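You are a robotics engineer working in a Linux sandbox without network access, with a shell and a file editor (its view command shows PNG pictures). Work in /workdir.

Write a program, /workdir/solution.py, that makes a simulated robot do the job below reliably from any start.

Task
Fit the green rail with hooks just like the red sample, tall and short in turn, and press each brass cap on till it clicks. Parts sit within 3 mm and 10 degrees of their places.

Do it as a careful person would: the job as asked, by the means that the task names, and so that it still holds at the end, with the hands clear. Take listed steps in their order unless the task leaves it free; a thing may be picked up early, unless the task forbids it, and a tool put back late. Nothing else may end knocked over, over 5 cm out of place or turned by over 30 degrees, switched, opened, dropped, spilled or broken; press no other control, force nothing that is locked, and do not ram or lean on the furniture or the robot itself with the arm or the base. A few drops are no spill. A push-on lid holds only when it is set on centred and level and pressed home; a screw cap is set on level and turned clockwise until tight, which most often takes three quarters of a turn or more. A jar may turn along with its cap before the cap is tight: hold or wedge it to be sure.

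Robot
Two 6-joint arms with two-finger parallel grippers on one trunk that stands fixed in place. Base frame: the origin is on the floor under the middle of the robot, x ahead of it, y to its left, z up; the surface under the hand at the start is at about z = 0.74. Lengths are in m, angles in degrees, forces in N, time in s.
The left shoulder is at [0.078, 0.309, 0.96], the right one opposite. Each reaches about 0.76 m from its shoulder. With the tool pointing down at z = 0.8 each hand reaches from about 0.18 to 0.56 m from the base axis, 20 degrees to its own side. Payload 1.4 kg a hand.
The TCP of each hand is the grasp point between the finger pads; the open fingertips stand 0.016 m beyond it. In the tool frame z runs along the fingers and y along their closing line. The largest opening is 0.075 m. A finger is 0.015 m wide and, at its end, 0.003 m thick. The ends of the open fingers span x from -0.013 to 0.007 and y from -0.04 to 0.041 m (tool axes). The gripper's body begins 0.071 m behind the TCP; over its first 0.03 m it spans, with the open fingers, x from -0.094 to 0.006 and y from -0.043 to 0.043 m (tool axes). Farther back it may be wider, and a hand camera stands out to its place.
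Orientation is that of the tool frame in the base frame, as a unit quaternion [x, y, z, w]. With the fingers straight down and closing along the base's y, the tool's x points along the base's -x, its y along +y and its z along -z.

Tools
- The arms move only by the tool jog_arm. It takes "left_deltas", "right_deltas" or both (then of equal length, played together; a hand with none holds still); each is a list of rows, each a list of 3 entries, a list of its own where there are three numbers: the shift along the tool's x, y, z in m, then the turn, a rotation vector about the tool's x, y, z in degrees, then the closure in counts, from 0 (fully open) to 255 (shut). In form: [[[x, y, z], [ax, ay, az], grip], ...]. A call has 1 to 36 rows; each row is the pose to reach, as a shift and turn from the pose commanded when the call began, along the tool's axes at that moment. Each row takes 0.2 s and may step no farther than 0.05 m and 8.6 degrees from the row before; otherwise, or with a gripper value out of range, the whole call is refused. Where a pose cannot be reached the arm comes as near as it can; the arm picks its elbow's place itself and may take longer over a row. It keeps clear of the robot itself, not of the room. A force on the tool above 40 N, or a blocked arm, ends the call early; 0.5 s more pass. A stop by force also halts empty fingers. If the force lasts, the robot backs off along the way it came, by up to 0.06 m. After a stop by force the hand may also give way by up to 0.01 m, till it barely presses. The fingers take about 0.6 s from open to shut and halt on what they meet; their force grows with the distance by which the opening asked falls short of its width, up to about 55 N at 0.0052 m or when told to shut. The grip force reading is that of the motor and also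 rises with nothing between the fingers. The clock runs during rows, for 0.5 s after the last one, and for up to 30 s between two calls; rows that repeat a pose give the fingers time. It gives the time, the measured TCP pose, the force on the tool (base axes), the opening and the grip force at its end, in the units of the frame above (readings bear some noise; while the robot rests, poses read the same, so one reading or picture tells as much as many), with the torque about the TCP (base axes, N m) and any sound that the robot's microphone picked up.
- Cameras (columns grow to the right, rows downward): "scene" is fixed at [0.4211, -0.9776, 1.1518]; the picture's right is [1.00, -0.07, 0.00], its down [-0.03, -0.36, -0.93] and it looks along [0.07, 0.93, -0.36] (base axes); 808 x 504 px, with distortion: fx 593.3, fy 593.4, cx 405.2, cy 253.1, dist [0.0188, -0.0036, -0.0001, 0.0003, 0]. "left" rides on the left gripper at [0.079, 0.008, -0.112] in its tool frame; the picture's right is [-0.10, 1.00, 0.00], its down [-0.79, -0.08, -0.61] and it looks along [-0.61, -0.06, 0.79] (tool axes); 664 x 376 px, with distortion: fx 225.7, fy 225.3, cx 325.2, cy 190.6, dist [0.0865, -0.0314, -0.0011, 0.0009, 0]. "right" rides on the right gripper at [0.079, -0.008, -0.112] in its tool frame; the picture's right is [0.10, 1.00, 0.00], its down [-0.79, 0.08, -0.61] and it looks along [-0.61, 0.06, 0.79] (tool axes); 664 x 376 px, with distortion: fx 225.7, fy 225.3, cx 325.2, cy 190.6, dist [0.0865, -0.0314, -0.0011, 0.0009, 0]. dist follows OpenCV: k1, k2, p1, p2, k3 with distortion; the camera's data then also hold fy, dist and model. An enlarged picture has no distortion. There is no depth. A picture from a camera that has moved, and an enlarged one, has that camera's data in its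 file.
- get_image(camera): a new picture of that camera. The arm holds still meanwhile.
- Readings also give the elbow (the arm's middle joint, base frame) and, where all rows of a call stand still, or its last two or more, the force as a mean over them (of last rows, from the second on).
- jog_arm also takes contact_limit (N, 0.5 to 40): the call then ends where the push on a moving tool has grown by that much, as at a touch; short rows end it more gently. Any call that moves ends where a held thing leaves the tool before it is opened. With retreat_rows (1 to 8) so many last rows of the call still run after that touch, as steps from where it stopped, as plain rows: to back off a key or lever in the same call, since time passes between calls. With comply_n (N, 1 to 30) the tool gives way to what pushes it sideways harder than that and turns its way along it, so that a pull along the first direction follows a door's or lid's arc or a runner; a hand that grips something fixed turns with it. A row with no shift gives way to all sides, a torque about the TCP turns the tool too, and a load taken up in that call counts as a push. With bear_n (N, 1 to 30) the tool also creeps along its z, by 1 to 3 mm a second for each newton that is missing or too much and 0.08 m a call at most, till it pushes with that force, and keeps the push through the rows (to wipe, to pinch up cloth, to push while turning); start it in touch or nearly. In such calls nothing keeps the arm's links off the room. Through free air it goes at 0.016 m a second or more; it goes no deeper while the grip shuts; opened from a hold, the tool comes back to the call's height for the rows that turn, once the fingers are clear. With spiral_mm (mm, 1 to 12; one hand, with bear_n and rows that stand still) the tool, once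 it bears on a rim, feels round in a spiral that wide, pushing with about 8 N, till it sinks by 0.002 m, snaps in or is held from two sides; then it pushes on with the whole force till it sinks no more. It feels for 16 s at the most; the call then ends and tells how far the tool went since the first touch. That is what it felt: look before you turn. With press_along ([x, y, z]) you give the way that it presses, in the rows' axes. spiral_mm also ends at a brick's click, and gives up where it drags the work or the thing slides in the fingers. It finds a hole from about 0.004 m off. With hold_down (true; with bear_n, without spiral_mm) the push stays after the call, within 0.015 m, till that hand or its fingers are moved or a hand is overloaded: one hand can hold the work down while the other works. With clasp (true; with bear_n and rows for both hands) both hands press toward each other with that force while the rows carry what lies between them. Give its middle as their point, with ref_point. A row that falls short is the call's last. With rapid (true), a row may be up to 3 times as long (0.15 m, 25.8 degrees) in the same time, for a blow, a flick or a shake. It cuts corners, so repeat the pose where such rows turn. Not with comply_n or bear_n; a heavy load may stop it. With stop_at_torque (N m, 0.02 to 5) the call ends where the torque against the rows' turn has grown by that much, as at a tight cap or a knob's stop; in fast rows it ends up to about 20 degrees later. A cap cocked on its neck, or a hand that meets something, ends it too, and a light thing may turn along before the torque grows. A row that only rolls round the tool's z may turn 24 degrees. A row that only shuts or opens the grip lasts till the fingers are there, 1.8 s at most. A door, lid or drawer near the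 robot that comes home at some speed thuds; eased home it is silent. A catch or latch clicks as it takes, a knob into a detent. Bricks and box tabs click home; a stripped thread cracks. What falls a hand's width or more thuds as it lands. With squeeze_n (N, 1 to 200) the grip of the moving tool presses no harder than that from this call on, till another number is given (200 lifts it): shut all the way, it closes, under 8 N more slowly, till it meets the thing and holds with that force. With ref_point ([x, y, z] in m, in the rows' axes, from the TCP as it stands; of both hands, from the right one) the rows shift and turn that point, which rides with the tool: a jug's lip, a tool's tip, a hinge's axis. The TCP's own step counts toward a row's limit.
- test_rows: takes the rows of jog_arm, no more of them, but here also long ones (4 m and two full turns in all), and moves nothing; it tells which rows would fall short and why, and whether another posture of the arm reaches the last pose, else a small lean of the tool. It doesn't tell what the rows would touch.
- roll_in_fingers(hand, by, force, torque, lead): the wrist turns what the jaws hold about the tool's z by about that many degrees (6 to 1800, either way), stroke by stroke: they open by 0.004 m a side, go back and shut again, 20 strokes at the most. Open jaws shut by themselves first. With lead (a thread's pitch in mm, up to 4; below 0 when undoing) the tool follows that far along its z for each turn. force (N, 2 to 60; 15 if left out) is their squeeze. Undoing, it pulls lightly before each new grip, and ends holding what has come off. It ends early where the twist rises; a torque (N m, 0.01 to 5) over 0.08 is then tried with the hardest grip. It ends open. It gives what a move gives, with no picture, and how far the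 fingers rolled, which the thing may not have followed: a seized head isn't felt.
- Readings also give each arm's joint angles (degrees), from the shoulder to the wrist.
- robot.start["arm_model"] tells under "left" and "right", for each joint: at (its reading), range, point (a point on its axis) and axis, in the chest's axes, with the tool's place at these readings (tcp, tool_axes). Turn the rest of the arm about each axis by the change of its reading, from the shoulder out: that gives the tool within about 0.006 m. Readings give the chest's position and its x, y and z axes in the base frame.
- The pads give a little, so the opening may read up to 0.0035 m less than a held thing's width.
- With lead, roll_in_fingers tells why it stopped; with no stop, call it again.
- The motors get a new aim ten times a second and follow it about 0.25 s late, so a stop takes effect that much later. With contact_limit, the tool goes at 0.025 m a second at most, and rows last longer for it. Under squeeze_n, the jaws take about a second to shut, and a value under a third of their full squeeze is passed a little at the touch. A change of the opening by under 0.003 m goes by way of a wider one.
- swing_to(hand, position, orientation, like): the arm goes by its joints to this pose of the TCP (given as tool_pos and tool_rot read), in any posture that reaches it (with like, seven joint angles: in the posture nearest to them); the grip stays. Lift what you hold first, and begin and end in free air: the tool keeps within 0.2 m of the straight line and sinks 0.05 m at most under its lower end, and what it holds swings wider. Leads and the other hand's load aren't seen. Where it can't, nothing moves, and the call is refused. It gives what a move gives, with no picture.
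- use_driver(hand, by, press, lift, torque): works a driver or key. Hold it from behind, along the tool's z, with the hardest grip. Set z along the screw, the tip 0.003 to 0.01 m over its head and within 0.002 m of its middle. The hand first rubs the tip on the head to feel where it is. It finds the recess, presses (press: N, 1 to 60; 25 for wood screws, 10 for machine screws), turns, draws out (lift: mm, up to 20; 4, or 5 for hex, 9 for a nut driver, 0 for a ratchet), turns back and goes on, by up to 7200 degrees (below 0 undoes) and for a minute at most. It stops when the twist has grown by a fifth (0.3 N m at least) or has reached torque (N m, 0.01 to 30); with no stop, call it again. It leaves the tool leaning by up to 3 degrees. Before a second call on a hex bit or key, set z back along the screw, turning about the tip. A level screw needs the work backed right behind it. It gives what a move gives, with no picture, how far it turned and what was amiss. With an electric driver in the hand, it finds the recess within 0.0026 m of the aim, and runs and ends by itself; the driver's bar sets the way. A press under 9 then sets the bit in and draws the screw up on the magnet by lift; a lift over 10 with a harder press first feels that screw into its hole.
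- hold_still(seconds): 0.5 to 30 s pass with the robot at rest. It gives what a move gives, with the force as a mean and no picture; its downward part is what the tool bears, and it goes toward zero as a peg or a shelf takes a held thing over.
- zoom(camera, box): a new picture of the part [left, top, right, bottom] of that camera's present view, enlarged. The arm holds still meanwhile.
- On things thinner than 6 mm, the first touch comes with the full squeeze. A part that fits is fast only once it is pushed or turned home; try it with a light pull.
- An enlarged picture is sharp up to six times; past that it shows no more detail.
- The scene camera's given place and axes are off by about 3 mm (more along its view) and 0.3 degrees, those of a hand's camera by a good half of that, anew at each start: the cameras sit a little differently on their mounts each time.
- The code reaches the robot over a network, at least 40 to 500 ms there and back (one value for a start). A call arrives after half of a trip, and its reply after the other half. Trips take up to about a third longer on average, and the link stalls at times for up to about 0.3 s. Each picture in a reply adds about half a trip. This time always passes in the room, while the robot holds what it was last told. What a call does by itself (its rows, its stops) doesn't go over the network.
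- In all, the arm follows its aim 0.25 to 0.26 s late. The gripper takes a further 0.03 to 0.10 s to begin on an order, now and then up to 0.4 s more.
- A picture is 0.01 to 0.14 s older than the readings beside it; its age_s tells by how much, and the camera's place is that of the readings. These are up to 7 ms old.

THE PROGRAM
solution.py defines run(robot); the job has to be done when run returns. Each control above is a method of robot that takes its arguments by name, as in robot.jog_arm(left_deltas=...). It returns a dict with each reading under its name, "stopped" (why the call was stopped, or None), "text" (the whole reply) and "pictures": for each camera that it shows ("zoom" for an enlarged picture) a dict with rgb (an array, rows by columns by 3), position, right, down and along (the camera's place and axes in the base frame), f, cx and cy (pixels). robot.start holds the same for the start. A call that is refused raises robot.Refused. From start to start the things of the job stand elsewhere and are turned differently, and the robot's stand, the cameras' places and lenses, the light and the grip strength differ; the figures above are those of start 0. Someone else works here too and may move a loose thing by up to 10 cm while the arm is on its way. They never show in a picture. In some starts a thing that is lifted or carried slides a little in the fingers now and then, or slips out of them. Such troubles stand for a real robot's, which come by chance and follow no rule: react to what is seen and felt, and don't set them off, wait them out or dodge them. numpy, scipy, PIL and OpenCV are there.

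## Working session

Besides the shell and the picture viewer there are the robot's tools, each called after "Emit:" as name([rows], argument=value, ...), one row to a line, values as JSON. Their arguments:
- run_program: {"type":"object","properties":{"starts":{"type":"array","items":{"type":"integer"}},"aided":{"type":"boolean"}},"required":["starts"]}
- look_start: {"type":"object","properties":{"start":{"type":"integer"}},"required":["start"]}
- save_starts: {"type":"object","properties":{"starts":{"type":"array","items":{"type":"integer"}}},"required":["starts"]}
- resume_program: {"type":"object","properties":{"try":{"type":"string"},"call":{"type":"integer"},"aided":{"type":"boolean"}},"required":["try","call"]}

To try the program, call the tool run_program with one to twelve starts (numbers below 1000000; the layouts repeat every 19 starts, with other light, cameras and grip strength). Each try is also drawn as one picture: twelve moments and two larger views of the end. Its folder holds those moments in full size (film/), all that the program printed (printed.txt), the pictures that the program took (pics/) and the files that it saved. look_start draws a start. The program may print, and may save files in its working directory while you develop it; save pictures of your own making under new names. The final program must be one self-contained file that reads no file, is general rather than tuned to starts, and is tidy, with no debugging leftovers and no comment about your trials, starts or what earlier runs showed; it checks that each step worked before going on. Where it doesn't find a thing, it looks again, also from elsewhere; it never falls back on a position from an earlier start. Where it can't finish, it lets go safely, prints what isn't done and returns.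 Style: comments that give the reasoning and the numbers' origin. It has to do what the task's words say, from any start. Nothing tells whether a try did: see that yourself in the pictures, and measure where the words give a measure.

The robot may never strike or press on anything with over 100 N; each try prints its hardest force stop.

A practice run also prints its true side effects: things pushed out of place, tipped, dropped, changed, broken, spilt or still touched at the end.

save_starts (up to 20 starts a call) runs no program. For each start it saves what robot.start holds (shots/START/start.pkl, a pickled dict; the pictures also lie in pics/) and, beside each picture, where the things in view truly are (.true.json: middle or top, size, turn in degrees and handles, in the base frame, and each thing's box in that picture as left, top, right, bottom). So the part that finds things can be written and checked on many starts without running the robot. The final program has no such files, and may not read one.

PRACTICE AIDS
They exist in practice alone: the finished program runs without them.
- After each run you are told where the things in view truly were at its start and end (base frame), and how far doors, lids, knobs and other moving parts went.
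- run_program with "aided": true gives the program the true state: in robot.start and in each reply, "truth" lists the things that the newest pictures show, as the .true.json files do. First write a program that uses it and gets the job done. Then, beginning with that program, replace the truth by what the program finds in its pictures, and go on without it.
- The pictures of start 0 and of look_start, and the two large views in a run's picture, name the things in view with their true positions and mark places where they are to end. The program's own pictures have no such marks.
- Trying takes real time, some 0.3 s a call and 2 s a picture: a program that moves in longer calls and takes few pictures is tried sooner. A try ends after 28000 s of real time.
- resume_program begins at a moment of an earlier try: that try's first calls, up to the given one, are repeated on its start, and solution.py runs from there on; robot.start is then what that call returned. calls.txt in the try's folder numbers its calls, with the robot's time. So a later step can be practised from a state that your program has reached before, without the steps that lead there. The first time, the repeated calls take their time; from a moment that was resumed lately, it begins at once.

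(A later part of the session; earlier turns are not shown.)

```bash
cd /workdir && ls && wc -l src/*.py exp/*.py && cat src/01_basics.py src/02_picture.py
```

```text
alltruth.py
dev.py
ed.py
exp
mont.py
pics
rl.py
runs
shots
solution.py
src
start0
  126 src/01_basics.py
  198 src/02_picture.py
  162 src/03_shapes.py
  249 src/04_arm.py
  239 src/05_finding.py
  104 src/07_job.py
   38 exp/base0.py
   31 exp/debug.py
   19 exp/e1.py
   19 exp/e2.py
   21 exp/e3.py
   13 exp/e4.py
   39 exp/kin0.py
   49 exp/kinfit.py
   37 exp/kinfit2.py
   58 exp/railfit.py
 1402 total
"""Fit the green rail with five wire hooks, tall and short in turn, and click a brass cap onto each stud.

The joint readings are off by a centimetre and some degrees, while a stud must be met within 2 mm.
So each arm is first calibrated by looking at the rail from several sides. The loose parts are then
found by fitting their shapes to enlarged pictures from the hand cameras. A part that cannot go to
its stud in one move (it lies on its side, is upside down, points the wrong way, or only the other
arm reaches the stud) is set down on a free spot in a better pose and taken again.

Lengths are in metres unless multiplied by MM, and poses are 4 x 4 matrices. Sizes of the work were
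measured in enlarged pictures; those of the hand come from the robot's description and from pictures.
"""
from functools import cached_property, lru_cache
from itertools import permutations, product

import cv2
import numpy as np
from scipy.ndimage import uniform_filter1d
from scipy.spatial import ConvexHull, cKDTree
from scipy.spatial.transform import Rotation

MM = 0.001
DEG = np.pi / 180
X, Y, Z = np.eye(3)

# Heights. The calibration ties them to the rail as it is seen, so the table may be a little off.
TABLE_Z = 0.740
BOARD_Z = TABLE_Z + 12 * MM
FRAME_Z = BOARD_Z + 8.5 * MM       # the wooden frame that holds the rail
GROOVE_Z = BOARD_Z + 11 * MM       # where a hook's foot lies
RAIL_Z = GROOVE_Z + 2.5 * MM
STUD_Z = GROOVE_Z + 10 * MM

# Plan sizes in the rail's frame: origin at its middle, y along it, x toward the side with the studs.
RAIL_HALF = np.array([28.7, 200.2]) * MM
FRAME_HALF = RAIL_HALF + 13 * MM
BOARD_X, BOARD_HALF_Y = (-52 * MM, 488 * MM), 440 * MM
SAMPLE_X = 370 * MM                # beyond this stands the red sample, whose parts are left alone
STUDS = np.array([[14 * MM, 84 * MM * i, STUD_Z] for i in range(-2, 3)])
STAND_X, STAND_Z = 0.19, 0.90      # front and top of the robot's own stand (base frame)

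MAX_OPENING = 75 * MM
TIP_Z = 16 * MM                    # the fingertips, beyond the TCP


class Failed(Exception):
    """A step did not work; the text says which."""


# ---------------------------------------------------------------- geometry

def unit(v):
    return v / np.maximum(np.linalg.norm(v, axis=-1, keepdims=True), 1e-12)


def dot(a, b):
    return np.sum(a * b, axis=-1)


def rot(vector):
    """Rotation matrices from rotation vectors (radians)."""
    vector = np.array(vector, float)
    return Rotation.from_rotvec(vector.reshape(-1, 3)).as_matrix().reshape(vector.shape + (3,))


def rotvec(matrix):
    return Rotation.from_matrix(matrix[..., :3, :3]).as_rotvec()


def pose(place=(0, 0, 0), turn=np.eye(3)):
    place = np.asarray(place, float)
    out = np.zeros(np.broadcast_shapes(place.shape[:-1], turn.shape[:-2]) + (4, 4))
    out[..., :3, :3], out[..., :3, 3], out[..., 3, 3] = turn, place, 1
    return out


def inv(frame):
    return np.linalg.inv(frame)


def apply(frame, points):
    """Points given in a frame (or in each of many frames), in the frame's parent."""
    points = np.asarray(points, float)
    if points.ndim == 1:
        return frame[..., :3, :3] @ points + frame[..., :3, 3]
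    return points @ np.swapaxes(frame[..., :3, :3], -1, -2) + frame[..., None, :3, 3]


def shifted(frame, shift):
    return pose(frame[..., :3, 3] + shift, frame[..., :3, :3])


def twisted(frame, twist, centre):
    """The frame, turned about centre by twist[3:] and shifted by twist[:3]."""
    turn = rot(twist[3:])
    return pose(centre + twist[:3] - turn @ centre, turn) @ frame


def apart(a, b):
    """Distance and angle between two poses."""
    return np.linalg.norm(a[:3, 3] - b[:3, 3]), np.linalg.norm(rotvec(inv(a) @ b))


def pointing_down(heading, lean=0.0, side=0.0):
    """A tool orientation whose camera looks toward heading, the fingers leaning that way by lean."""
    return rot(Z * heading) @ rot(-Y * lean) @ rot(X * side) @ np.diag([-1.0, 1, -1])


def along_line(corners, spacing):
    """Evenly spaced points on a polyline, and its direction at each."""
    corners = np.asarray(corners, float)
    length = np.r_[0, np.cumsum(np.linalg.norm(np.diff(corners, axis=0), axis=1))]
    ends = np.linspace(0, length[-1], int(round(length[-1] / spacing)) + 1)
    ends = np.stack([np.interp(ends, length, column) for column in corners.T], 1)
    return (ends[1:] + ends[:-1]) / 2, unit(np.diff(ends, axis=0))


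def ground(rail, points, margin=0.0):
    """Height of the fixed things under the points, each thing taken as wider by margin."""
    x, y = np.moveaxis((points[..., :2] - rail[:2, 3]) @ rail[:2, :2], -1, 0)
    on_board = (x > BOARD_X[0] - margin) & (x < BOARD_X[1] + margin) & (abs(y) < BOARD_HALF_Y + margin)
    height = np.where(on_board, BOARD_Z, TABLE_Z)
    for half, top in ((FRAME_HALF, FRAME_Z), (RAIL_HALF, RAIL_Z)):
        height = np.where((abs(x) < half[0] + margin) & (abs(y) < half[1] + margin), top, height)
    return np.where(points[..., 0] < STAND_X + margin, STAND_Z, height)


# ---------------------------------------------------------------- the hand's shape

# A finger is a flat-faced wedge. Per row: tool z, its back and front edge in tool x, its thickness.
FINGER = np.array([[16, -6, 5, 3], [14, -9, 6.5, 3.5], [0, -22, 6.5, 7], [-29, -48, 6.5, 16],
                   [-43, -68, 6.5, 22], [-50, -94, 6.5, 24], [-68, -94, 6.5, 26]]) * MM


def finger_sections(opening, side, heights):
    """The four corners of a finger's cross-section at each of the heights (tool frame)."""
    back, front, thick = (np.interp(-heights, -FINGER[:, 0], FINGER[:, i]) for i in (1, 2, 3))
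    inner = np.full(len(heights), opening / 2)
    corners = ((back, inner), (front, inner), (front, inner + thick), (back, inner + thick))
    return np.stack([np.stack([x, side * y, heights], 1) for x, y in corners], 1)


@lru_cache(None)
def hand_surface(opening_mm):
    """A search tree of points on the fingers, the gripper's body, the wrist and the camera."""
    heights = np.r_[np.arange(16, -20, -2), np.arange(-20, -69, -3)] * MM
    points = []
    for side in (-1, 1):
        for ring in finger_sections(opening_mm * MM, side, heights):
            points += [ring, along_line(np.r_[ring, ring[:1]], 2.5 * MM)[0]]
    boxes = (((-94, 6), (-43, 43), (-95, -71)),       # slide
             ((-90, -14), (-32, 32), (-200, -95)),    # motors
             ((-14, 72), (-13, 13), (-127, -115)))    # the camera's stalk
    for box in boxes:
        points.append(np.array(list(product(*(np.linspace(a, b, (b - a) // 9 + 2) for a, b in box)))) * MM)
    cube = np.array(list(product((-11, 0, 11), (-20, -10, 0, 10, 20), (-11, 0, 11))))
    points.append((cube @ rot(-Y * 38 * DEG).T + [83, 0, -117]) * MM)
    return cKDTree(np.vstack(points))


# ---------------------------------------------------------------- pictures

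RAIL_COLOUR = (0.38, -0.35)        # log(G/R) and log(B/G) of the rail's paint under an average cast


def white_balance(rgb):
    """Channel gains that undo a camera's colour cast, taking the rail's green as the reference."""
    pixels = rgb.reshape(-1, 3).astype(np.float32) + 1
    pixels = pixels[(pixels[:, 1] > 1.28 * pixels[:, 0]) & (pixels[:, 1] > 60)]
    if len(pixels) < 300:
        return np.ones(3, np.float32)
    red, green, blue = np.log(pixels[pixels[:, 1] >= np.median(pixels[:, 1])]).T
    return np.exp([np.median(green - red) - RAIL_COLOUR[0], 0,
                   RAIL_COLOUR[1] - np.median(blue - green)]).astype(np.float32)


def camera_pose(shot):
    axes = np.stack([shot["right"], shot["down"], shot["along"]], 1)
    return pose(shot["position"], Rotation.from_matrix(axes).as_matrix())


def zoom_box(shot, direction, times):
    """The box of a camera's full view that enlarges it so many times around a direction (camera axes)."""
    size = np.array(shot["rgb"].shape[1::-1])
    middle = direction[:2] / max(direction[2], 1e-3) * shot["f"] + [shot["cx"], shot["cy"]]
    half = size / 2 / times
    middle = np.clip(middle, half, size - half)
    return [int(round(v)) for v in np.r_[middle - half, middle + half]]


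class Picture:
    """An enlarged (hence undistorted) picture. Its maps are colour ratios, which shade leaves alone."""

    def __init__(self, shot, camera, gains, distance):
        self.camera, self.f, self.middle = camera, shot["f"], np.array([shot["cx"], shot["cy"]])
        self.scale = self.f / distance                       # pixels per metre where it was aimed
        # The added 4 keeps the grain of near-black pixels out of the ratios.
        self.rgb = cv2.GaussianBlur(shot["rgb"].astype(np.float32) * gains, (0, 0), 0.7) + 4
        self.size = np.array(self.rgb.shape[1::-1])
        self.clear = np.ones(self.rgb.shape[:2], np.float32)  # 0 where the hand hides the view

    def hide_hand(self, tool, opening):
        for side in (-1, 1):
            rings = self.project(apply(tool, finger_sections(opening, side, FINGER[:, 0])))[0]
            for piece in np.concatenate([rings[:-1], rings[1:]], 1):
                cv2.fillConvexPoly(self.clear, cv2.convexHull(np.round(piece).astype(np.int32)), 0)
        body = np.array(list(product((-94, 7), (-50, 50), (-58, -130)))) * MM
        body = np.round(self.project(apply(tool, body))[0]).astype(np.int32)
        cv2.fillConvexPoly(self.clear, cv2.convexHull(body), 0)

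    @cached_property
    def green(self):
        """About 0.38 on the rail and -0.2 on wood."""
        return np.log(self.rgb[..., 1] / self.rgb[..., 0])

    @cached_property
    def yellow(self):
        """About 0 on steel, 0.35 on wood and on the rail, 0.6 to 2 on brass."""
        return np.log(self.rgb[..., 1] / self.rgb[..., 2])

    @cached_property
    def light(self):
        return np.log(self.rgb.mean(2))

    @cached_property
    def colour(self):
        """How far a pixel is from the bluish grey of steel."""
        return np.minimum(np.hypot(self.green - 0.05, self.yellow + 0.05), 0.6)

    @cached_property
    def steel(self):
        """0 to 1: how much greyer a pixel is than the centimetre around it."""
        width = int(np.clip(6 * MM * self.scale, 5, 40)) * 2 + 1
        around = cv2.medianBlur((self.colour * 400).astype(np.uint8), width).astype(np.float32) / 400
        bright = np.clip((self.rgb[..., 2] - 22) / 14, 0, 1)
        return np.clip((around - self.colour - 0.035) / 0.09, 0, 1) * bright * self.clear

    @cached_property
    def brass(self):
        """0 to 1. Deep shade on wood is yellowish too, so dark pixels need a higher ratio."""
        ratio = np.log((np.minimum(self.rgb[..., 0], self.rgb[..., 1] * 1.35) + 5) / (self.rgb[..., 2] + 5))
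        return np.clip((ratio - 0.62) / 0.4, 0, 1)

    def project(self, points):
        """Pixels of the points, and pixels per metre at each."""
        local = (points - self.camera[:3, 3]) @ self.camera[:3, :3]
        scale = self.f / np.maximum(local[..., 2], 0.01)
        return local[..., :2] * scale[..., None] + self.middle, scale

    def at_height(self, pixels, height):
        """Where the pixels' lines of sight reach a height."""
        flat = (np.asarray(pixels) - self.middle) / self.f
        ray = np.concatenate([flat, np.ones_like(flat[..., :1])], -1) @ self.camera[:3, :3].T
        length = (height - self.camera[2, 3]) / np.minimum(ray[..., 2], -1e-3)
        return self.camera[:3, 3] + ray * length[..., None]

    def sample(self, layer, pixels):
        """A map's values at pixels of any array shape; 0 outside the picture."""
        flat = np.clip(pixels, -9, 9999).reshape(-1, 2).astype(np.float32)
        padded = np.r_[flat, np.zeros((1024 - len(flat) % 1024, 2), np.float32)].reshape(-1, 1024, 2)
        return cv2.remap(layer, padded, None, cv2.INTER_LINEAR).ravel()[:len(flat)].reshape(pixels.shape[:-1])

    def shows(self, points):
        return self.sample(self.clear, self.project(points)[0]) > 0.99

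    def normals(self, points, directions):
        """Unit normals in the picture of lines that run through the points in the directions."""
        run = unit(self.project(points + directions * MM)[0] - self.project(points)[0])
        return np.stack([run[..., 1], -run[..., 0]], -1)

    def profiles(self, layer, points, normals, offsets):
        pixels, scale = self.project(points)
        return self.sample(layer, pixels[:, None] + (normals * scale[:, None])[:, None] * offsets[:, None])

    def slopes(self, points, normals, centre):
        """How far each point seems to move along its normal for a twist about centre."""
        flat = (self.project(points)[0] - self.middle) / self.f
        push = np.c_[normals, -dot(normals, flat)] @ self.camera[:3, :3].T
        return np.c_[push, np.cross(points - centre, push)]


def best_offsets(response, offsets, reach):
    """Per profile, the offset and height of its peak; near peaks are preferred to far ones."""
    inside = abs(offsets) <= reach
    index = np.argmax(np.where(inside, response * (1 - 0.35 * (offsets / reach) ** 2), -9), 1)
    before, peak, after = (response[np.arange(len(index)), index + k] for k in (-1, 0, 1))
    between = np.clip((after - before) / np.maximum(2 * (2 * peak - before - after), 1e-6), -0.5, 0.5)
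    return offsets[index] + between * (offsets[1] - offsets[0]), peak


def find_edges(picture, layer, points, normals, reach):
    """Where, along each outward normal, a 0-to-1 map falls; and by how much."""
    step = max(0.6 / picture.scale, reach / 60)
    offsets = np.arange(-int(reach / step) - 10, int(reach / step) + 11) * step
    values = uniform_filter1d(picture.profiles(layer, points, normals, offsets), 5, axis=1)
    clear = uniform_filter1d(picture.profiles(picture.clear, points, normals, offsets), 15, axis=1) > 0.999
    return best_offsets((np.roll(values, 3, 1) - np.roll(values, -3, 1)) * clear, offsets, reach)


def normal_equations(picture, marks, centre, reach):
    """Least-squares terms for the twist that moves a model's points onto the marks found for them."""
    points, normals, offsets, weights = marks
    slopes = picture.slopes(points, normals, centre)
    noise = 0.25 * MM + 0.7 / picture.project(points)[1]       # the model's own error and 0.7 pixels
    weights = weights / noise ** 2 / (1 + (offsets / (0.3 * reach)) ** 2)
    return slopes.T * weights @ slopes, slopes.T * weights @ offsets


def refine(shape, pictures, frame, spread, reaches=(3, 3, 2, 1.5, 1, 1)):
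    """Fit a shape's pose to pictures. spread: how far the given pose may be off, as a twist."""
    centre, start = apply(frame, shape.centre), frame
    firmness = np.diag(1 / np.square(spread))
    twist = np.zeros(6)
    for reach in np.array(reaches) * MM:
        matrix, vector = firmness.copy(), -firmness @ twist
        for picture in pictures:
            marks = shape.marks(picture, frame, reach)
            terms = normal_equations(picture, marks, centre + twist[:3], reach)
            trust = min(1.0, (MM / reach) ** 2)                 # far marks are often the wrong ones
            matrix, vector = matrix + trust * terms[0], vector + trust * terms[1]
        twist = twist + np.linalg.solve(matrix, vector)
        frame = twisted(start, twist, centre)
    return frame
```

```bash
cd /workdir && cat src/03_shapes.py src/04_arm.py
```

```text
# ---------------------------------------------------------------- shapes

def rail_marks(picture, rail, reach, bare_studs):
    """Marks on the rail's green outline and on the steel tips of its bare studs."""
    corners = np.array([[1, -1], [1, 1], [-1, 1], [-1, -1], [1, -1]]) * RAIL_HALF
    edge, run = along_line(np.c_[corners, np.full(5, RAIL_Z)], 4 * MM)
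    keep = (abs(edge[:, 1, None] - STUDS[:, 1]).min(1) > 13 * MM)          # grooves notch the outline
    keep &= (RAIL_HALF - abs(edge[:, :2])).max(1) > 8 * MM
    edge, run = apply(rail, edge[keep]), run[keep] @ rail[:3, :3].T
    normals = -picture.normals(edge, run)
    # On a side that faces the camera, the green reaches down to the wooden frame.
    low = edge + Z * (FRAME_Z - RAIL_Z)
    facing = dot(picture.project(low)[0] - picture.project(edge)[0], normals) > 0
    edge = np.where(facing[:, None], low, edge)
    offsets, fall = find_edges(picture, np.clip((picture.green + 0.12) / 0.42, 0, 1), edge, normals, reach)
    marks = [(edge, normals, offsets, (fall > 0.55) * np.where(facing, 0.15, 0.4))]

    for tip in apply(rail, STUDS[bare_studs] - Z * MM) if reach < 8 * MM else []:
        pixel, scale = picture.project(tip)
        line = np.linspace(-1, 1, 41) * (reach + 5 * MM)
        grid = np.stack(np.meshgrid(line, line), -1)
        yellow = picture.sample(picture.yellow, pixel + grid * scale)
        steel = np.clip((np.median(yellow) - yellow - 0.08) / 0.08, 0, 1)
        area = steel.sum() * (line[1] - line[0]) ** 2
        alone = steel.sum() - steel[2:-2, 2:-2].sum() < 1
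        # The 6 mm cone covers 28 square millimetres from above, less from the side.
        if picture.sample(picture.clear, pixel + grid * scale).min() > 0.99 and alone and 8 < area / MM ** 2 < 45:
            middle = (grid * steel[..., None]).sum((0, 1)) / steel.sum()
            marks.append((np.array([tip, tip]), np.eye(2), middle, np.full(2, 3.0)))
    return tuple(np.concatenate(column) for column in zip(*marks))


class Fingertips:
    """The ends of the open fingers as their own camera sees them: they show how it sits on its mount."""
    centre = Z * TIP_Z

    def __init__(self, opening):
        rows = []                            # a point on the outline, the outline's run, and the way out
        for side in (-1, 1):
            rows += [([x * MM, side * opening / 2, TIP_Z], X, -side * Y) for x in range(-4, 4)]
            rows += [([5.6 * MM, side * (opening / 2 + y * MM), TIP_Z - 0.6 * MM], Y, X) for y in (0.7, 1.1, 1.5, 1.9)]
        self.points, self.runs, self.outward = (np.array(column) for column in zip(*rows))

    def marks(self, picture, tool, reach):
        points = apply(tool, self.points)
        normals = picture.normals(points, self.runs @ tool[:3, :3].T)
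        outward = picture.project(apply(tool, self.points + self.outward * MM))[0] - picture.project(points)[0]
        normals *= np.sign(dot(normals, outward))[:, None]
        dark = 1 - np.exp(picture.light - np.percentile(picture.light, 80))
        offsets, fall = find_edges(picture, dark, points, normals, reach)
        return points, normals, offsets, np.clip((fall - 0.15) / 0.2, 0, 1)


class Hook:
    """Bent wire. Origin: on the ground between the two uprights; x runs along the foot to the eye."""
    radius = 1.2 * MM
    half_gauge = 5.8 * MM
    eye = np.array([31, 0, 0]) * MM          # the middle of the eye, where the stud belongs
    bar_x = 25.5 * MM
    bend = np.array([6.0, 10.0]) * MM        # the top leans forward by the first over the second
    width = 2 * (half_gauge + radius)

    def __init__(self, name, height):
        self.name, self.height = name, height
        r, g, top = self.radius, self.half_gauge, height - self.radius
        arc = [[self.eye[0] + g * np.cos(a), g * np.sin(a), r] for a in np.linspace(0, np.pi / 2, 7)]
        cut = 1.3 * MM                       # stands for the rounded corners
        half = np.array(arc + [[cut, g, r], [0, g, r + cut], [0, g, top - self.bend[1]],
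                               [self.bend[0] - cut / 2, g, top - cut], [self.bend[0], g - cut, top]])
        loop = along_line(np.r_[half, half[::-1] * [1, -1, 1]], 1.6 * MM)
        bar = along_line([[self.bar_x, r - g, r], [self.bar_x, g - r, r]], 1.6 * MM)
        self.points, self.runs = np.r_[loop[0], bar[0]], np.r_[loop[1], bar[1]]
        self.centre = self.points.mean(0)
        self.distant = np.linalg.norm(self.points[:, None] - self.points, axis=2) > 7 * MM

    def marks(self, picture, frame, reach):
        """The middle of the grey line that lies nearest to each point of the wire."""
        points = apply(frame, self.points)
        normals = picture.normals(points, self.runs @ frame[:3, :3].T)
        count = int(reach / (0.2 * MM)) + 14
        offsets = np.arange(-count, count + 1) * 0.2 * MM
        colour = picture.profiles(picture.colour, points, normals, offsets)
        beside = uniform_filter1d(colour, 5, axis=1)
        left, right = np.roll(beside, 9, 1), np.roll(beside, -9, 1)
        dip = (left + right) / 4 + np.minimum(left, right) / 2 - uniform_filter1d(colour, 11, axis=1)
        dip *= picture.profiles(picture.clear, points, normals, offsets)
        offsets, depth = best_offsets(dip, offsets, reach)
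        # Where two wires run together in the picture, the middle of their joint line is neither's.
        pixels, scale = picture.project(points)
        near = np.linalg.norm(pixels[:, None] - pixels, axis=2) < 3 * MM * scale
        weights = np.clip((depth - 0.02) / 0.08, 0, 1) * np.where((near & self.distant).any(1), 0.15, 1)
        return points, normals, offsets, weights * picture.shows(points)

    def cover(self, picture, frame, margin):
        """The pixels that it takes up."""
        pixels, scale = picture.project(apply(frame, self.points))
        mask = np.zeros(picture.clear.shape, np.uint8)
        for pixel, radius in zip(np.round(pixels * 4), (self.radius + margin) * scale * 4 + 2):
            cv2.circle(mask, (int(pixel[0]), int(pixel[1])), int(radius), 1, -1, shift=2)
        return mask > 0

    def match(self, picture, frame):
        """0 to 1: how much of the wire in view lies on steel."""
        points = apply(frame, self.points)
        steel = picture.sample(picture.steel, picture.project(points[picture.shows(points)])[0])
        return np.sqrt(steel).sum() / max(len(steel), 20)


class Cap:
    """A brass dome on a short cylinder. Origin: the middle of its flat face, where the hole is."""
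    name = "cap"
    radius = 0.0                             # its points lie on its surface
    width, height = 22 * MM, 14 * MM
    band = 7.5 * MM                          # height of the cylinder
    hole_radius = 4.3 * MM

    def __init__(self, power=1.0):
        angle = np.linspace(0, np.pi / 2, 16)
        dome = np.c_[np.cos(angle) ** power * self.width / 2, self.band + np.sin(angle) ** power * (self.height - self.band)]
        self.outline = np.r_[[[self.width / 2, 0]], dome]
        rings = np.r_[[[5 * MM, 0], [self.width / 2, self.band / 2]], self.outline[[0, 1, 6, 10, 14]]]
        self.circle = rot(np.outer(np.arange(24) * 15 * DEG, Z)) @ X
        self.points = np.vstack([self.circle * r + Z * z for r, z in rings])
        self.centre = Z * self.height / 2

    def silhouette(self, picture, frame):
        """Points of its outline as the camera sees it, and the outward normals in the picture."""
        sight = apply(frame, self.centre) - picture.camera[:3, 3]
        across = unit(np.cross(sight, picture.camera[:3, 0]))
        outward = rot(np.outer(np.arange(60) * 6 * DEG, unit(sight))) @ across
        axis = frame[:3, 2]
        # Tangent planes pass through the camera, so their normals lean toward it.
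        normal = unit(outward - sight * 10 * MM / dot(sight, sight))
        radial = normal - np.outer(normal @ axis, axis)
        reach = np.c_[np.linalg.norm(radial, axis=1), normal @ axis] @ self.outline.T
        r, z = self.outline[reach.argmax(1)].T
        points = frame[:3, 3] + unit(radial) * r[:, None] + np.outer(z, axis)
        return points, picture.normals(points, np.cross(sight, outward))

    def marks(self, picture, frame, reach):
        points, normals = self.silhouette(picture, frame)
        offsets, fall = find_edges(picture, picture.brass, points, normals, reach)
        return points, normals, offsets, np.clip((fall - 0.15) / 0.5, 0, 1)

    def cover(self, picture, frame, margin):
        """The pixels that it takes up."""
        points, normals = self.silhouette(picture, frame)
        pixels, scale = picture.project(points)
        outline = np.round((pixels + normals * margin * scale[:, None]) * 4).astype(np.int32)
        mask = np.zeros(picture.clear.shape, np.uint8)
        return cv2.fillConvexPoly(mask, cv2.convexHull(outline), 1, shift=2) > 0

    def match(self, picture, frame):
        """0 to 1: how much of the outline in view lies on an edge of brass."""
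        points, _, offsets, weights = self.marks(picture, frame, 1.5 * MM)
        near = np.exp(-0.5 * (offsets / (0.2 * MM + 0.6 / picture.project(points)[1])) ** 2)
        return (near * weights).sum() / max(picture.shows(points).sum(), 20)


TALL, SHORT, CAP = Hook("tall hook", 51 * MM), Hook("short hook", 29 * MM), Cap()


# ---------------------------------------------------------------- arms

class Linkage:
    """Closed-form kinematics: a turret, three parallel hinges, a sideways hinge and a roll."""

    def __init__(self, start, side):
        model, chest = start["arm_model"][side], np.array(start["chest position"])
        real = [0, 1, 3, 4, 5, 6]                        # the third of the seven entries is a dummy
        points, axes = np.array(model["point"])[real] + chest, np.array(model["axis"])[real]
        tool = pose(model["tcp"] + chest, np.array(model["tool_axes"]).T)
        wrist = points[5] + axes[5] * dot(points[4] - points[5], axes[5])
        self.base = np.r_[points[0, :2], points[1, 2]]
        self.lengths = np.linalg.norm(np.diff([self.base, *points[1:4], wrist], axis=0), axis=1)
        self.wrist = apply(inv(tool), wrist)
        now = self.angles(tool)
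        signs = np.sign(dot(self.chain(now)[1], axes))
        travel = (np.array(model["range"])[real] - np.array(model["at"])[real, None]) * DEG
        self.low, self.high = np.sort(now[:, None] + signs[:, None] * travel, axis=1).T
        self.low[2] = 14 * DEG                           # a straighter elbow is near the singular pose

    def angles(self, tool):
        """Joint angles, elbow up, for one or many tool poses. Out of reach, the elbow is straight."""
        offset, upper, lower, drop = self.lengths
        wrist, z = apply(tool, self.wrist) - self.base, tool[..., :3, 2]
        out = unit(wrist * [1, 1, 0])
        hinge = np.cross(Z, out)
        cross = unit(np.cross(hinge, z))
        link = np.cross(cross, hinge)
        r, h = dot(wrist - drop * link, out) - offset, (wrist - drop * link)[..., 2]
        elbow = np.arccos(np.clip((r ** 2 + h ** 2 - upper ** 2 - lower ** 2) / (2 * upper * lower), -1, 1))
        shoulder = np.arctan2(r, h) - np.arctan2(lower * np.sin(elbow), upper + lower * np.cos(elbow))
        sideways = np.arcsin(np.clip(dot(z, hinge), -1, 1))
        pitch = np.pi - np.arctan2(dot(link, out), -link[..., 2]) - shoulder - elbow
        roll = np.arctan2(dot(np.cross(cross, tool[..., :3, 0]), z), dot(cross, tool[..., :3, 0]))
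        return np.stack([np.arctan2(out[..., 1], out[..., 0]), shoulder, elbow, pitch, sideways, roll], -1)

    def chain(self, angles):
        """The tool's pose, and each joint's axis and a point on it."""
        place, turn, axes, points = self.base, np.eye(3), [], []
        links = np.r_[self.lengths, 0, 0][:, None] * [X, Z, Z, Z, Z, Z]
        for angle, axis, link in zip(angles, (Z, Y, Y, Y, -X, Z), links):
            axes.append(turn @ axis)
            points.append(place)
            turn = turn @ rot(axis * angle)
            place = place + turn @ link
        return pose(place - turn @ self.wrist, turn), np.array(axes), np.array(points)

    def room(self, tool):
        """The least angle that any joint has left at the poses; negative out of reach."""
        angles = self.angles(tool)
        return np.minimum(angles - self.low, self.high - angles).min(-1)


class Calibration:
    """A Kalman filter for how far the hand truly is from where the motors say."""
    # What each error may be, in the order of the columns of effects(); sized from fits to rail views.
    SPREAD = np.r_[np.array([0.8, 0.6, 0.6, 2.5, 2.5, 3.5]) * DEG,    # the joints' zeros
                   np.array([0.6, 0.4, 1.0, 0.4]) * DEG,              # their sag under the arm's weight
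                   np.full(3, 10 * MM), np.full(2, 0.4 * DEG),        # the arm's foot against the rail
                   np.full(3, 1.0 * MM), np.full(2, 0.3 * DEG),       # the camera against the hand
                   np.full(3, 0.5 * MM), np.full(3, 0.1 * DEG)]       # the rest, which holds only nearby

    def __init__(self, linkage):
        self.linkage = linkage
        self.forget()

    def forget(self):
        self.errors, self.covariance = np.zeros(len(self.SPREAD)), np.diag(self.SPREAD ** 2)

    def effects(self, read, centre):
        """The twist of the hand about centre that each error causes."""
        _, axes, points = self.linkage.chain(self.linkage.angles(read))
        tcp, tool_axes = read[:3, 3], read[:3, :3].T

        def turns(about, through):
            return np.c_[np.cross(about, centre - through), about]

        def shifts(along):
            return np.c_[along, np.zeros((3, 3))]

        # Rough masses (kg) of upper arm, forearm, wrist and hand: only the pattern of the torques matters.
        middles = [points[1:3].mean(0), points[2:4].mean(0), points[4], points[4] + 0.06 * tool_axes[2]]
        masses = [1.4, 1.0, 0.7, 0.7]
        torques = [sum(m * np.cross(Z, c - points[j + 1]) @ axes[j + 1] for m, c in zip(masses[j:], middles[j:]))
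                   for j in range(4)]
        loads = np.array(torques) / [1.0, 0.8, 0.2, 0.1]              # as shares of their usual size
        joints = turns(axes, points)
        return np.vstack([joints, joints[1:5] * loads[:, None], shifts(np.eye(3)), turns([X, Y], points[0]),
                          shifts(tool_axes), turns(tool_axes[:2], tcp), shifts(np.eye(3)), turns(np.eye(3), tcp)]).T

    def true(self, read, errors=None):
        twist = self.effects(read, read[:3, 3]) @ (self.errors if errors is None else errors)
        return twisted(read, twist, read[:3, 3])

    def to_read(self, true):
        """What the motors must read for the hand to be truly at a pose."""
        read = true
        for _ in range(3):
            read = true @ inv(self.true(read)) @ read
        return read

    def travelled(self, distance):
        """Let the part that holds only nearby fade over some 0.2 m."""
        keep = np.ones(len(self.SPREAD))
        keep[-6:] = np.exp(-distance / 0.2)
        self.errors = self.errors * keep
        self.covariance = self.covariance * np.outer(keep, keep) + np.diag(self.SPREAD ** 2 * (1 - keep ** 2))

    def learn(self, picture, rail, bare_studs, reaches, guess=None):
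        """Take in a picture of the rail, and correct that picture's camera. False if no rail fits."""
        firmness, errors = inv(self.covariance), self.errors if guess is None else guess
        # A narrow rail tells little about the tilt round its length, however many marks it gives.
        doubt = np.diag(np.r_[np.full(3, 0.2 * MM), np.array([0.15, 0.7, 0.15]) * DEG] ** 2)
        fits = False
        for reach in np.array(reaches) * MM:
            picture.camera = self.true(picture.read, errors) @ picture.mount
            marks = rail_marks(picture, rail, reach, bare_studs)
            found = marks[3] > 0
            if found.sum() < 15:
                break
            centre = marks[0][found].mean(0)
            effects = self.effects(picture.read, centre)
            matrix, vector = normal_equations(picture, marks, centre, reach)
            soften = inv(np.eye(6) * max(1.0, reach / MM / 2) ** 2 + matrix @ doubt)
            total = firmness + effects.T @ soften @ matrix @ effects
            errors = errors + np.linalg.solve(total, firmness @ (self.errors - errors) - effects.T @ soften @ vector)
        else:
            fits = bool(np.median(abs(marks[2][found])) < 0.6 * MM + 0.7 / picture.scale)
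        if fits:
            self.errors, self.covariance = errors, inv(total)
        picture.camera = self.true(picture.read) @ picture.mount
        return fits


class Arm:
    """One arm with its camera. Poses that go in and come out are true ones, not the motors' readings."""
    ROW_SHIFT, ROW_TURN = 0.035, 7 * DEG         # per row; jog_arm allows 0.05 m and 8.6 degrees

    def __init__(self, robot, side):
        self.robot, self.side, self.reply = robot, side, robot.start
        self.sign = 1 if side == "left" else -1
        self.linkage = Linkage(robot.start, side)
        self.calibration = Calibration(self.linkage)
        self.lens = robot.start["pictures"][side]
        self.mount = inv(self.read) @ camera_pose(self.lens)
        self.gains = np.ones(3, np.float32)
        self.command, self.grip = self.read, 0

    @property
    def read(self):
        turn = Rotation.from_quat(self.reply[self.side + "_tool_rot"]).as_matrix()
        return pose(self.reply[self.side + "_tool_pos"], turn)

    @property
    def tool(self):
        return self.calibration.true(self.read)

    @property
    def opening(self):
        return self.reply[self.side + "_opening"]

    def play(self, commands, **options):
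        """Send poses as rows. Returns why the arm stopped early, or None."""
        while commands:
            steps = inv(self.command) @ np.array(commands[:36])
            # A row's turn is a rotation vector from the call's start, so a call stays under half a turn.
            steps = steps[np.cumsum(np.linalg.norm(rotvec(steps), axis=1) > 150 * DEG) == 0]
            rows = [[step[:3, 3].tolist(), (rotvec(step) / DEG).tolist(), self.grip] for step in steps]
            self.reply = self.robot.jog_arm(**{self.side + "_deltas": rows}, **options)
            distance, angle = apart(self.command, commands[len(rows) - 1])
            self.calibration.travelled(distance + 0.2 * angle)
            self.command, commands = commands[len(rows) - 1], commands[len(rows):]
            stopped = self.reply["stopped"] or ("out of reach" if "out of reach" in self.reply["text"] else None)
            if stopped:
                self.command = self.read
                return stopped
        return None

    def line(self, goal, row_shift):
        """Commands from the present one straight to goal."""
        distance, angle = apart(self.command, goal)
        count = int(max(distance / row_shift, angle / self.ROW_TURN)) + 1
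        twist = np.r_[goal[:3, 3] - self.command[:3, 3], rotvec(goal @ inv(self.command))]
        return [twisted(self.command, twist * (i + 1) / count, self.command[:3, 3]) for i in range(count)]

    def move(self, goal, row_shift=0.02, **options):
        """Go straight to a pose."""
        return self.play(self.line(self.calibration.to_read(goal), row_shift), **options)

    def travel(self, goal, height):
        """Go to a pose by way of a safe height for the TCP. Joints move evenly, so none leaves its range."""
        ends = [self.calibration.true(self.command), goal]
        up, over = (self.calibration.to_read(shifted(end, Z * max(0.0, height - end[2, 3]))) for end in ends)
        goal = self.calibration.to_read(goal)
        if self.linkage.room(np.array([over, goal])).min() < 0:
            raise Failed(f"the {self.side} arm cannot reach a pose")
        first, last = self.linkage.angles(up), self.linkage.angles(over)
        across = [self.linkage.chain(first + (last - first) * share)[0] for share in np.linspace(0, 1, 120)]
        across = [shifted(step, Z * max(0.0, min(up[2, 3], over[2, 3]) - step[2, 3])) for step in across]
        commands = self.line(up, 0.025) if apart(self.command, up)[0] > MM else [self.command]
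        for step, following in zip(across, across[1:]):
            distance, angle = apart(commands[-1], following)
            if distance > self.ROW_SHIFT or angle > self.ROW_TURN:
                commands.append(step)
        drop = over[:3, 3] - goal[:3, 3]
        count = int(np.ceil(np.linalg.norm(drop) / 0.02))
        commands += [over] + [shifted(goal, drop * i / count) for i in range(count - 1, 0, -1)] + [goal]
        return self.play(commands)

    def settle(self, goal, within=0.6 * MM, tries=4):
        """Friction leaves the arm up to 2 mm off its command; move the command by what is missing."""
        goal = self.calibration.to_read(goal)
        for _ in range(tries):
            miss = apply(goal, Z * TIP_Z) - apply(self.read, Z * TIP_Z)
            if np.linalg.norm(miss) < within:
                break
            lead = self.command[:3, 3] + 0.8 * miss - goal[:3, 3]
            stopped = self.play(self.line(shifted(goal, np.clip(lead, -5 * MM, 5 * MM)), 0.02))
            if stopped:
                return stopped
        return None

    def set_opening(self, opening):
        """The opening that the next rows ask for."""
        self.grip = int(round(255 * np.clip(1 - opening / MAX_OPENING, 0, 1)))

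    def open_to(self, opening, **options):
        self.set_opening(opening)
        return self.play([self.command] * 2, **options)

    def look(self, point, times):
        """An enlarged picture around a point."""
        direction = apply(inv(self.tool @ self.mount), point)
        shot = self.robot.zoom(camera=self.side, box=zoom_box(self.lens, direction, times))["pictures"]["zoom"]
        picture = Picture(shot, self.tool @ self.mount, self.gains, direction[2])
        picture.read, picture.mount, picture.shot = self.read, self.mount, shot
        picture.hide_hand(self.tool, self.opening)
        return picture

    def measure_mount(self):
        """How far the camera is off its given place, from where it sees the fingertips; None if unclear."""
        tips, tool = Fingertips(self.opening), self.tool
        picture = self.look(apply(tool, tips.centre), 4)
        picture.clear[:] = 1
        seen = refine(tips, [picture], tool, np.r_[np.full(3, 3 * MM), np.full(3, 1e-5)], (6, 6, 4, 3, 2, 1, 1))
        _, _, offsets, weights = tips.marks(picture, seen, MM)
        return apply(inv(seen), tool[:3, 3]) if np.mean(weights * (abs(offsets) < 0.4 * MM)) > 0.75 else None
```

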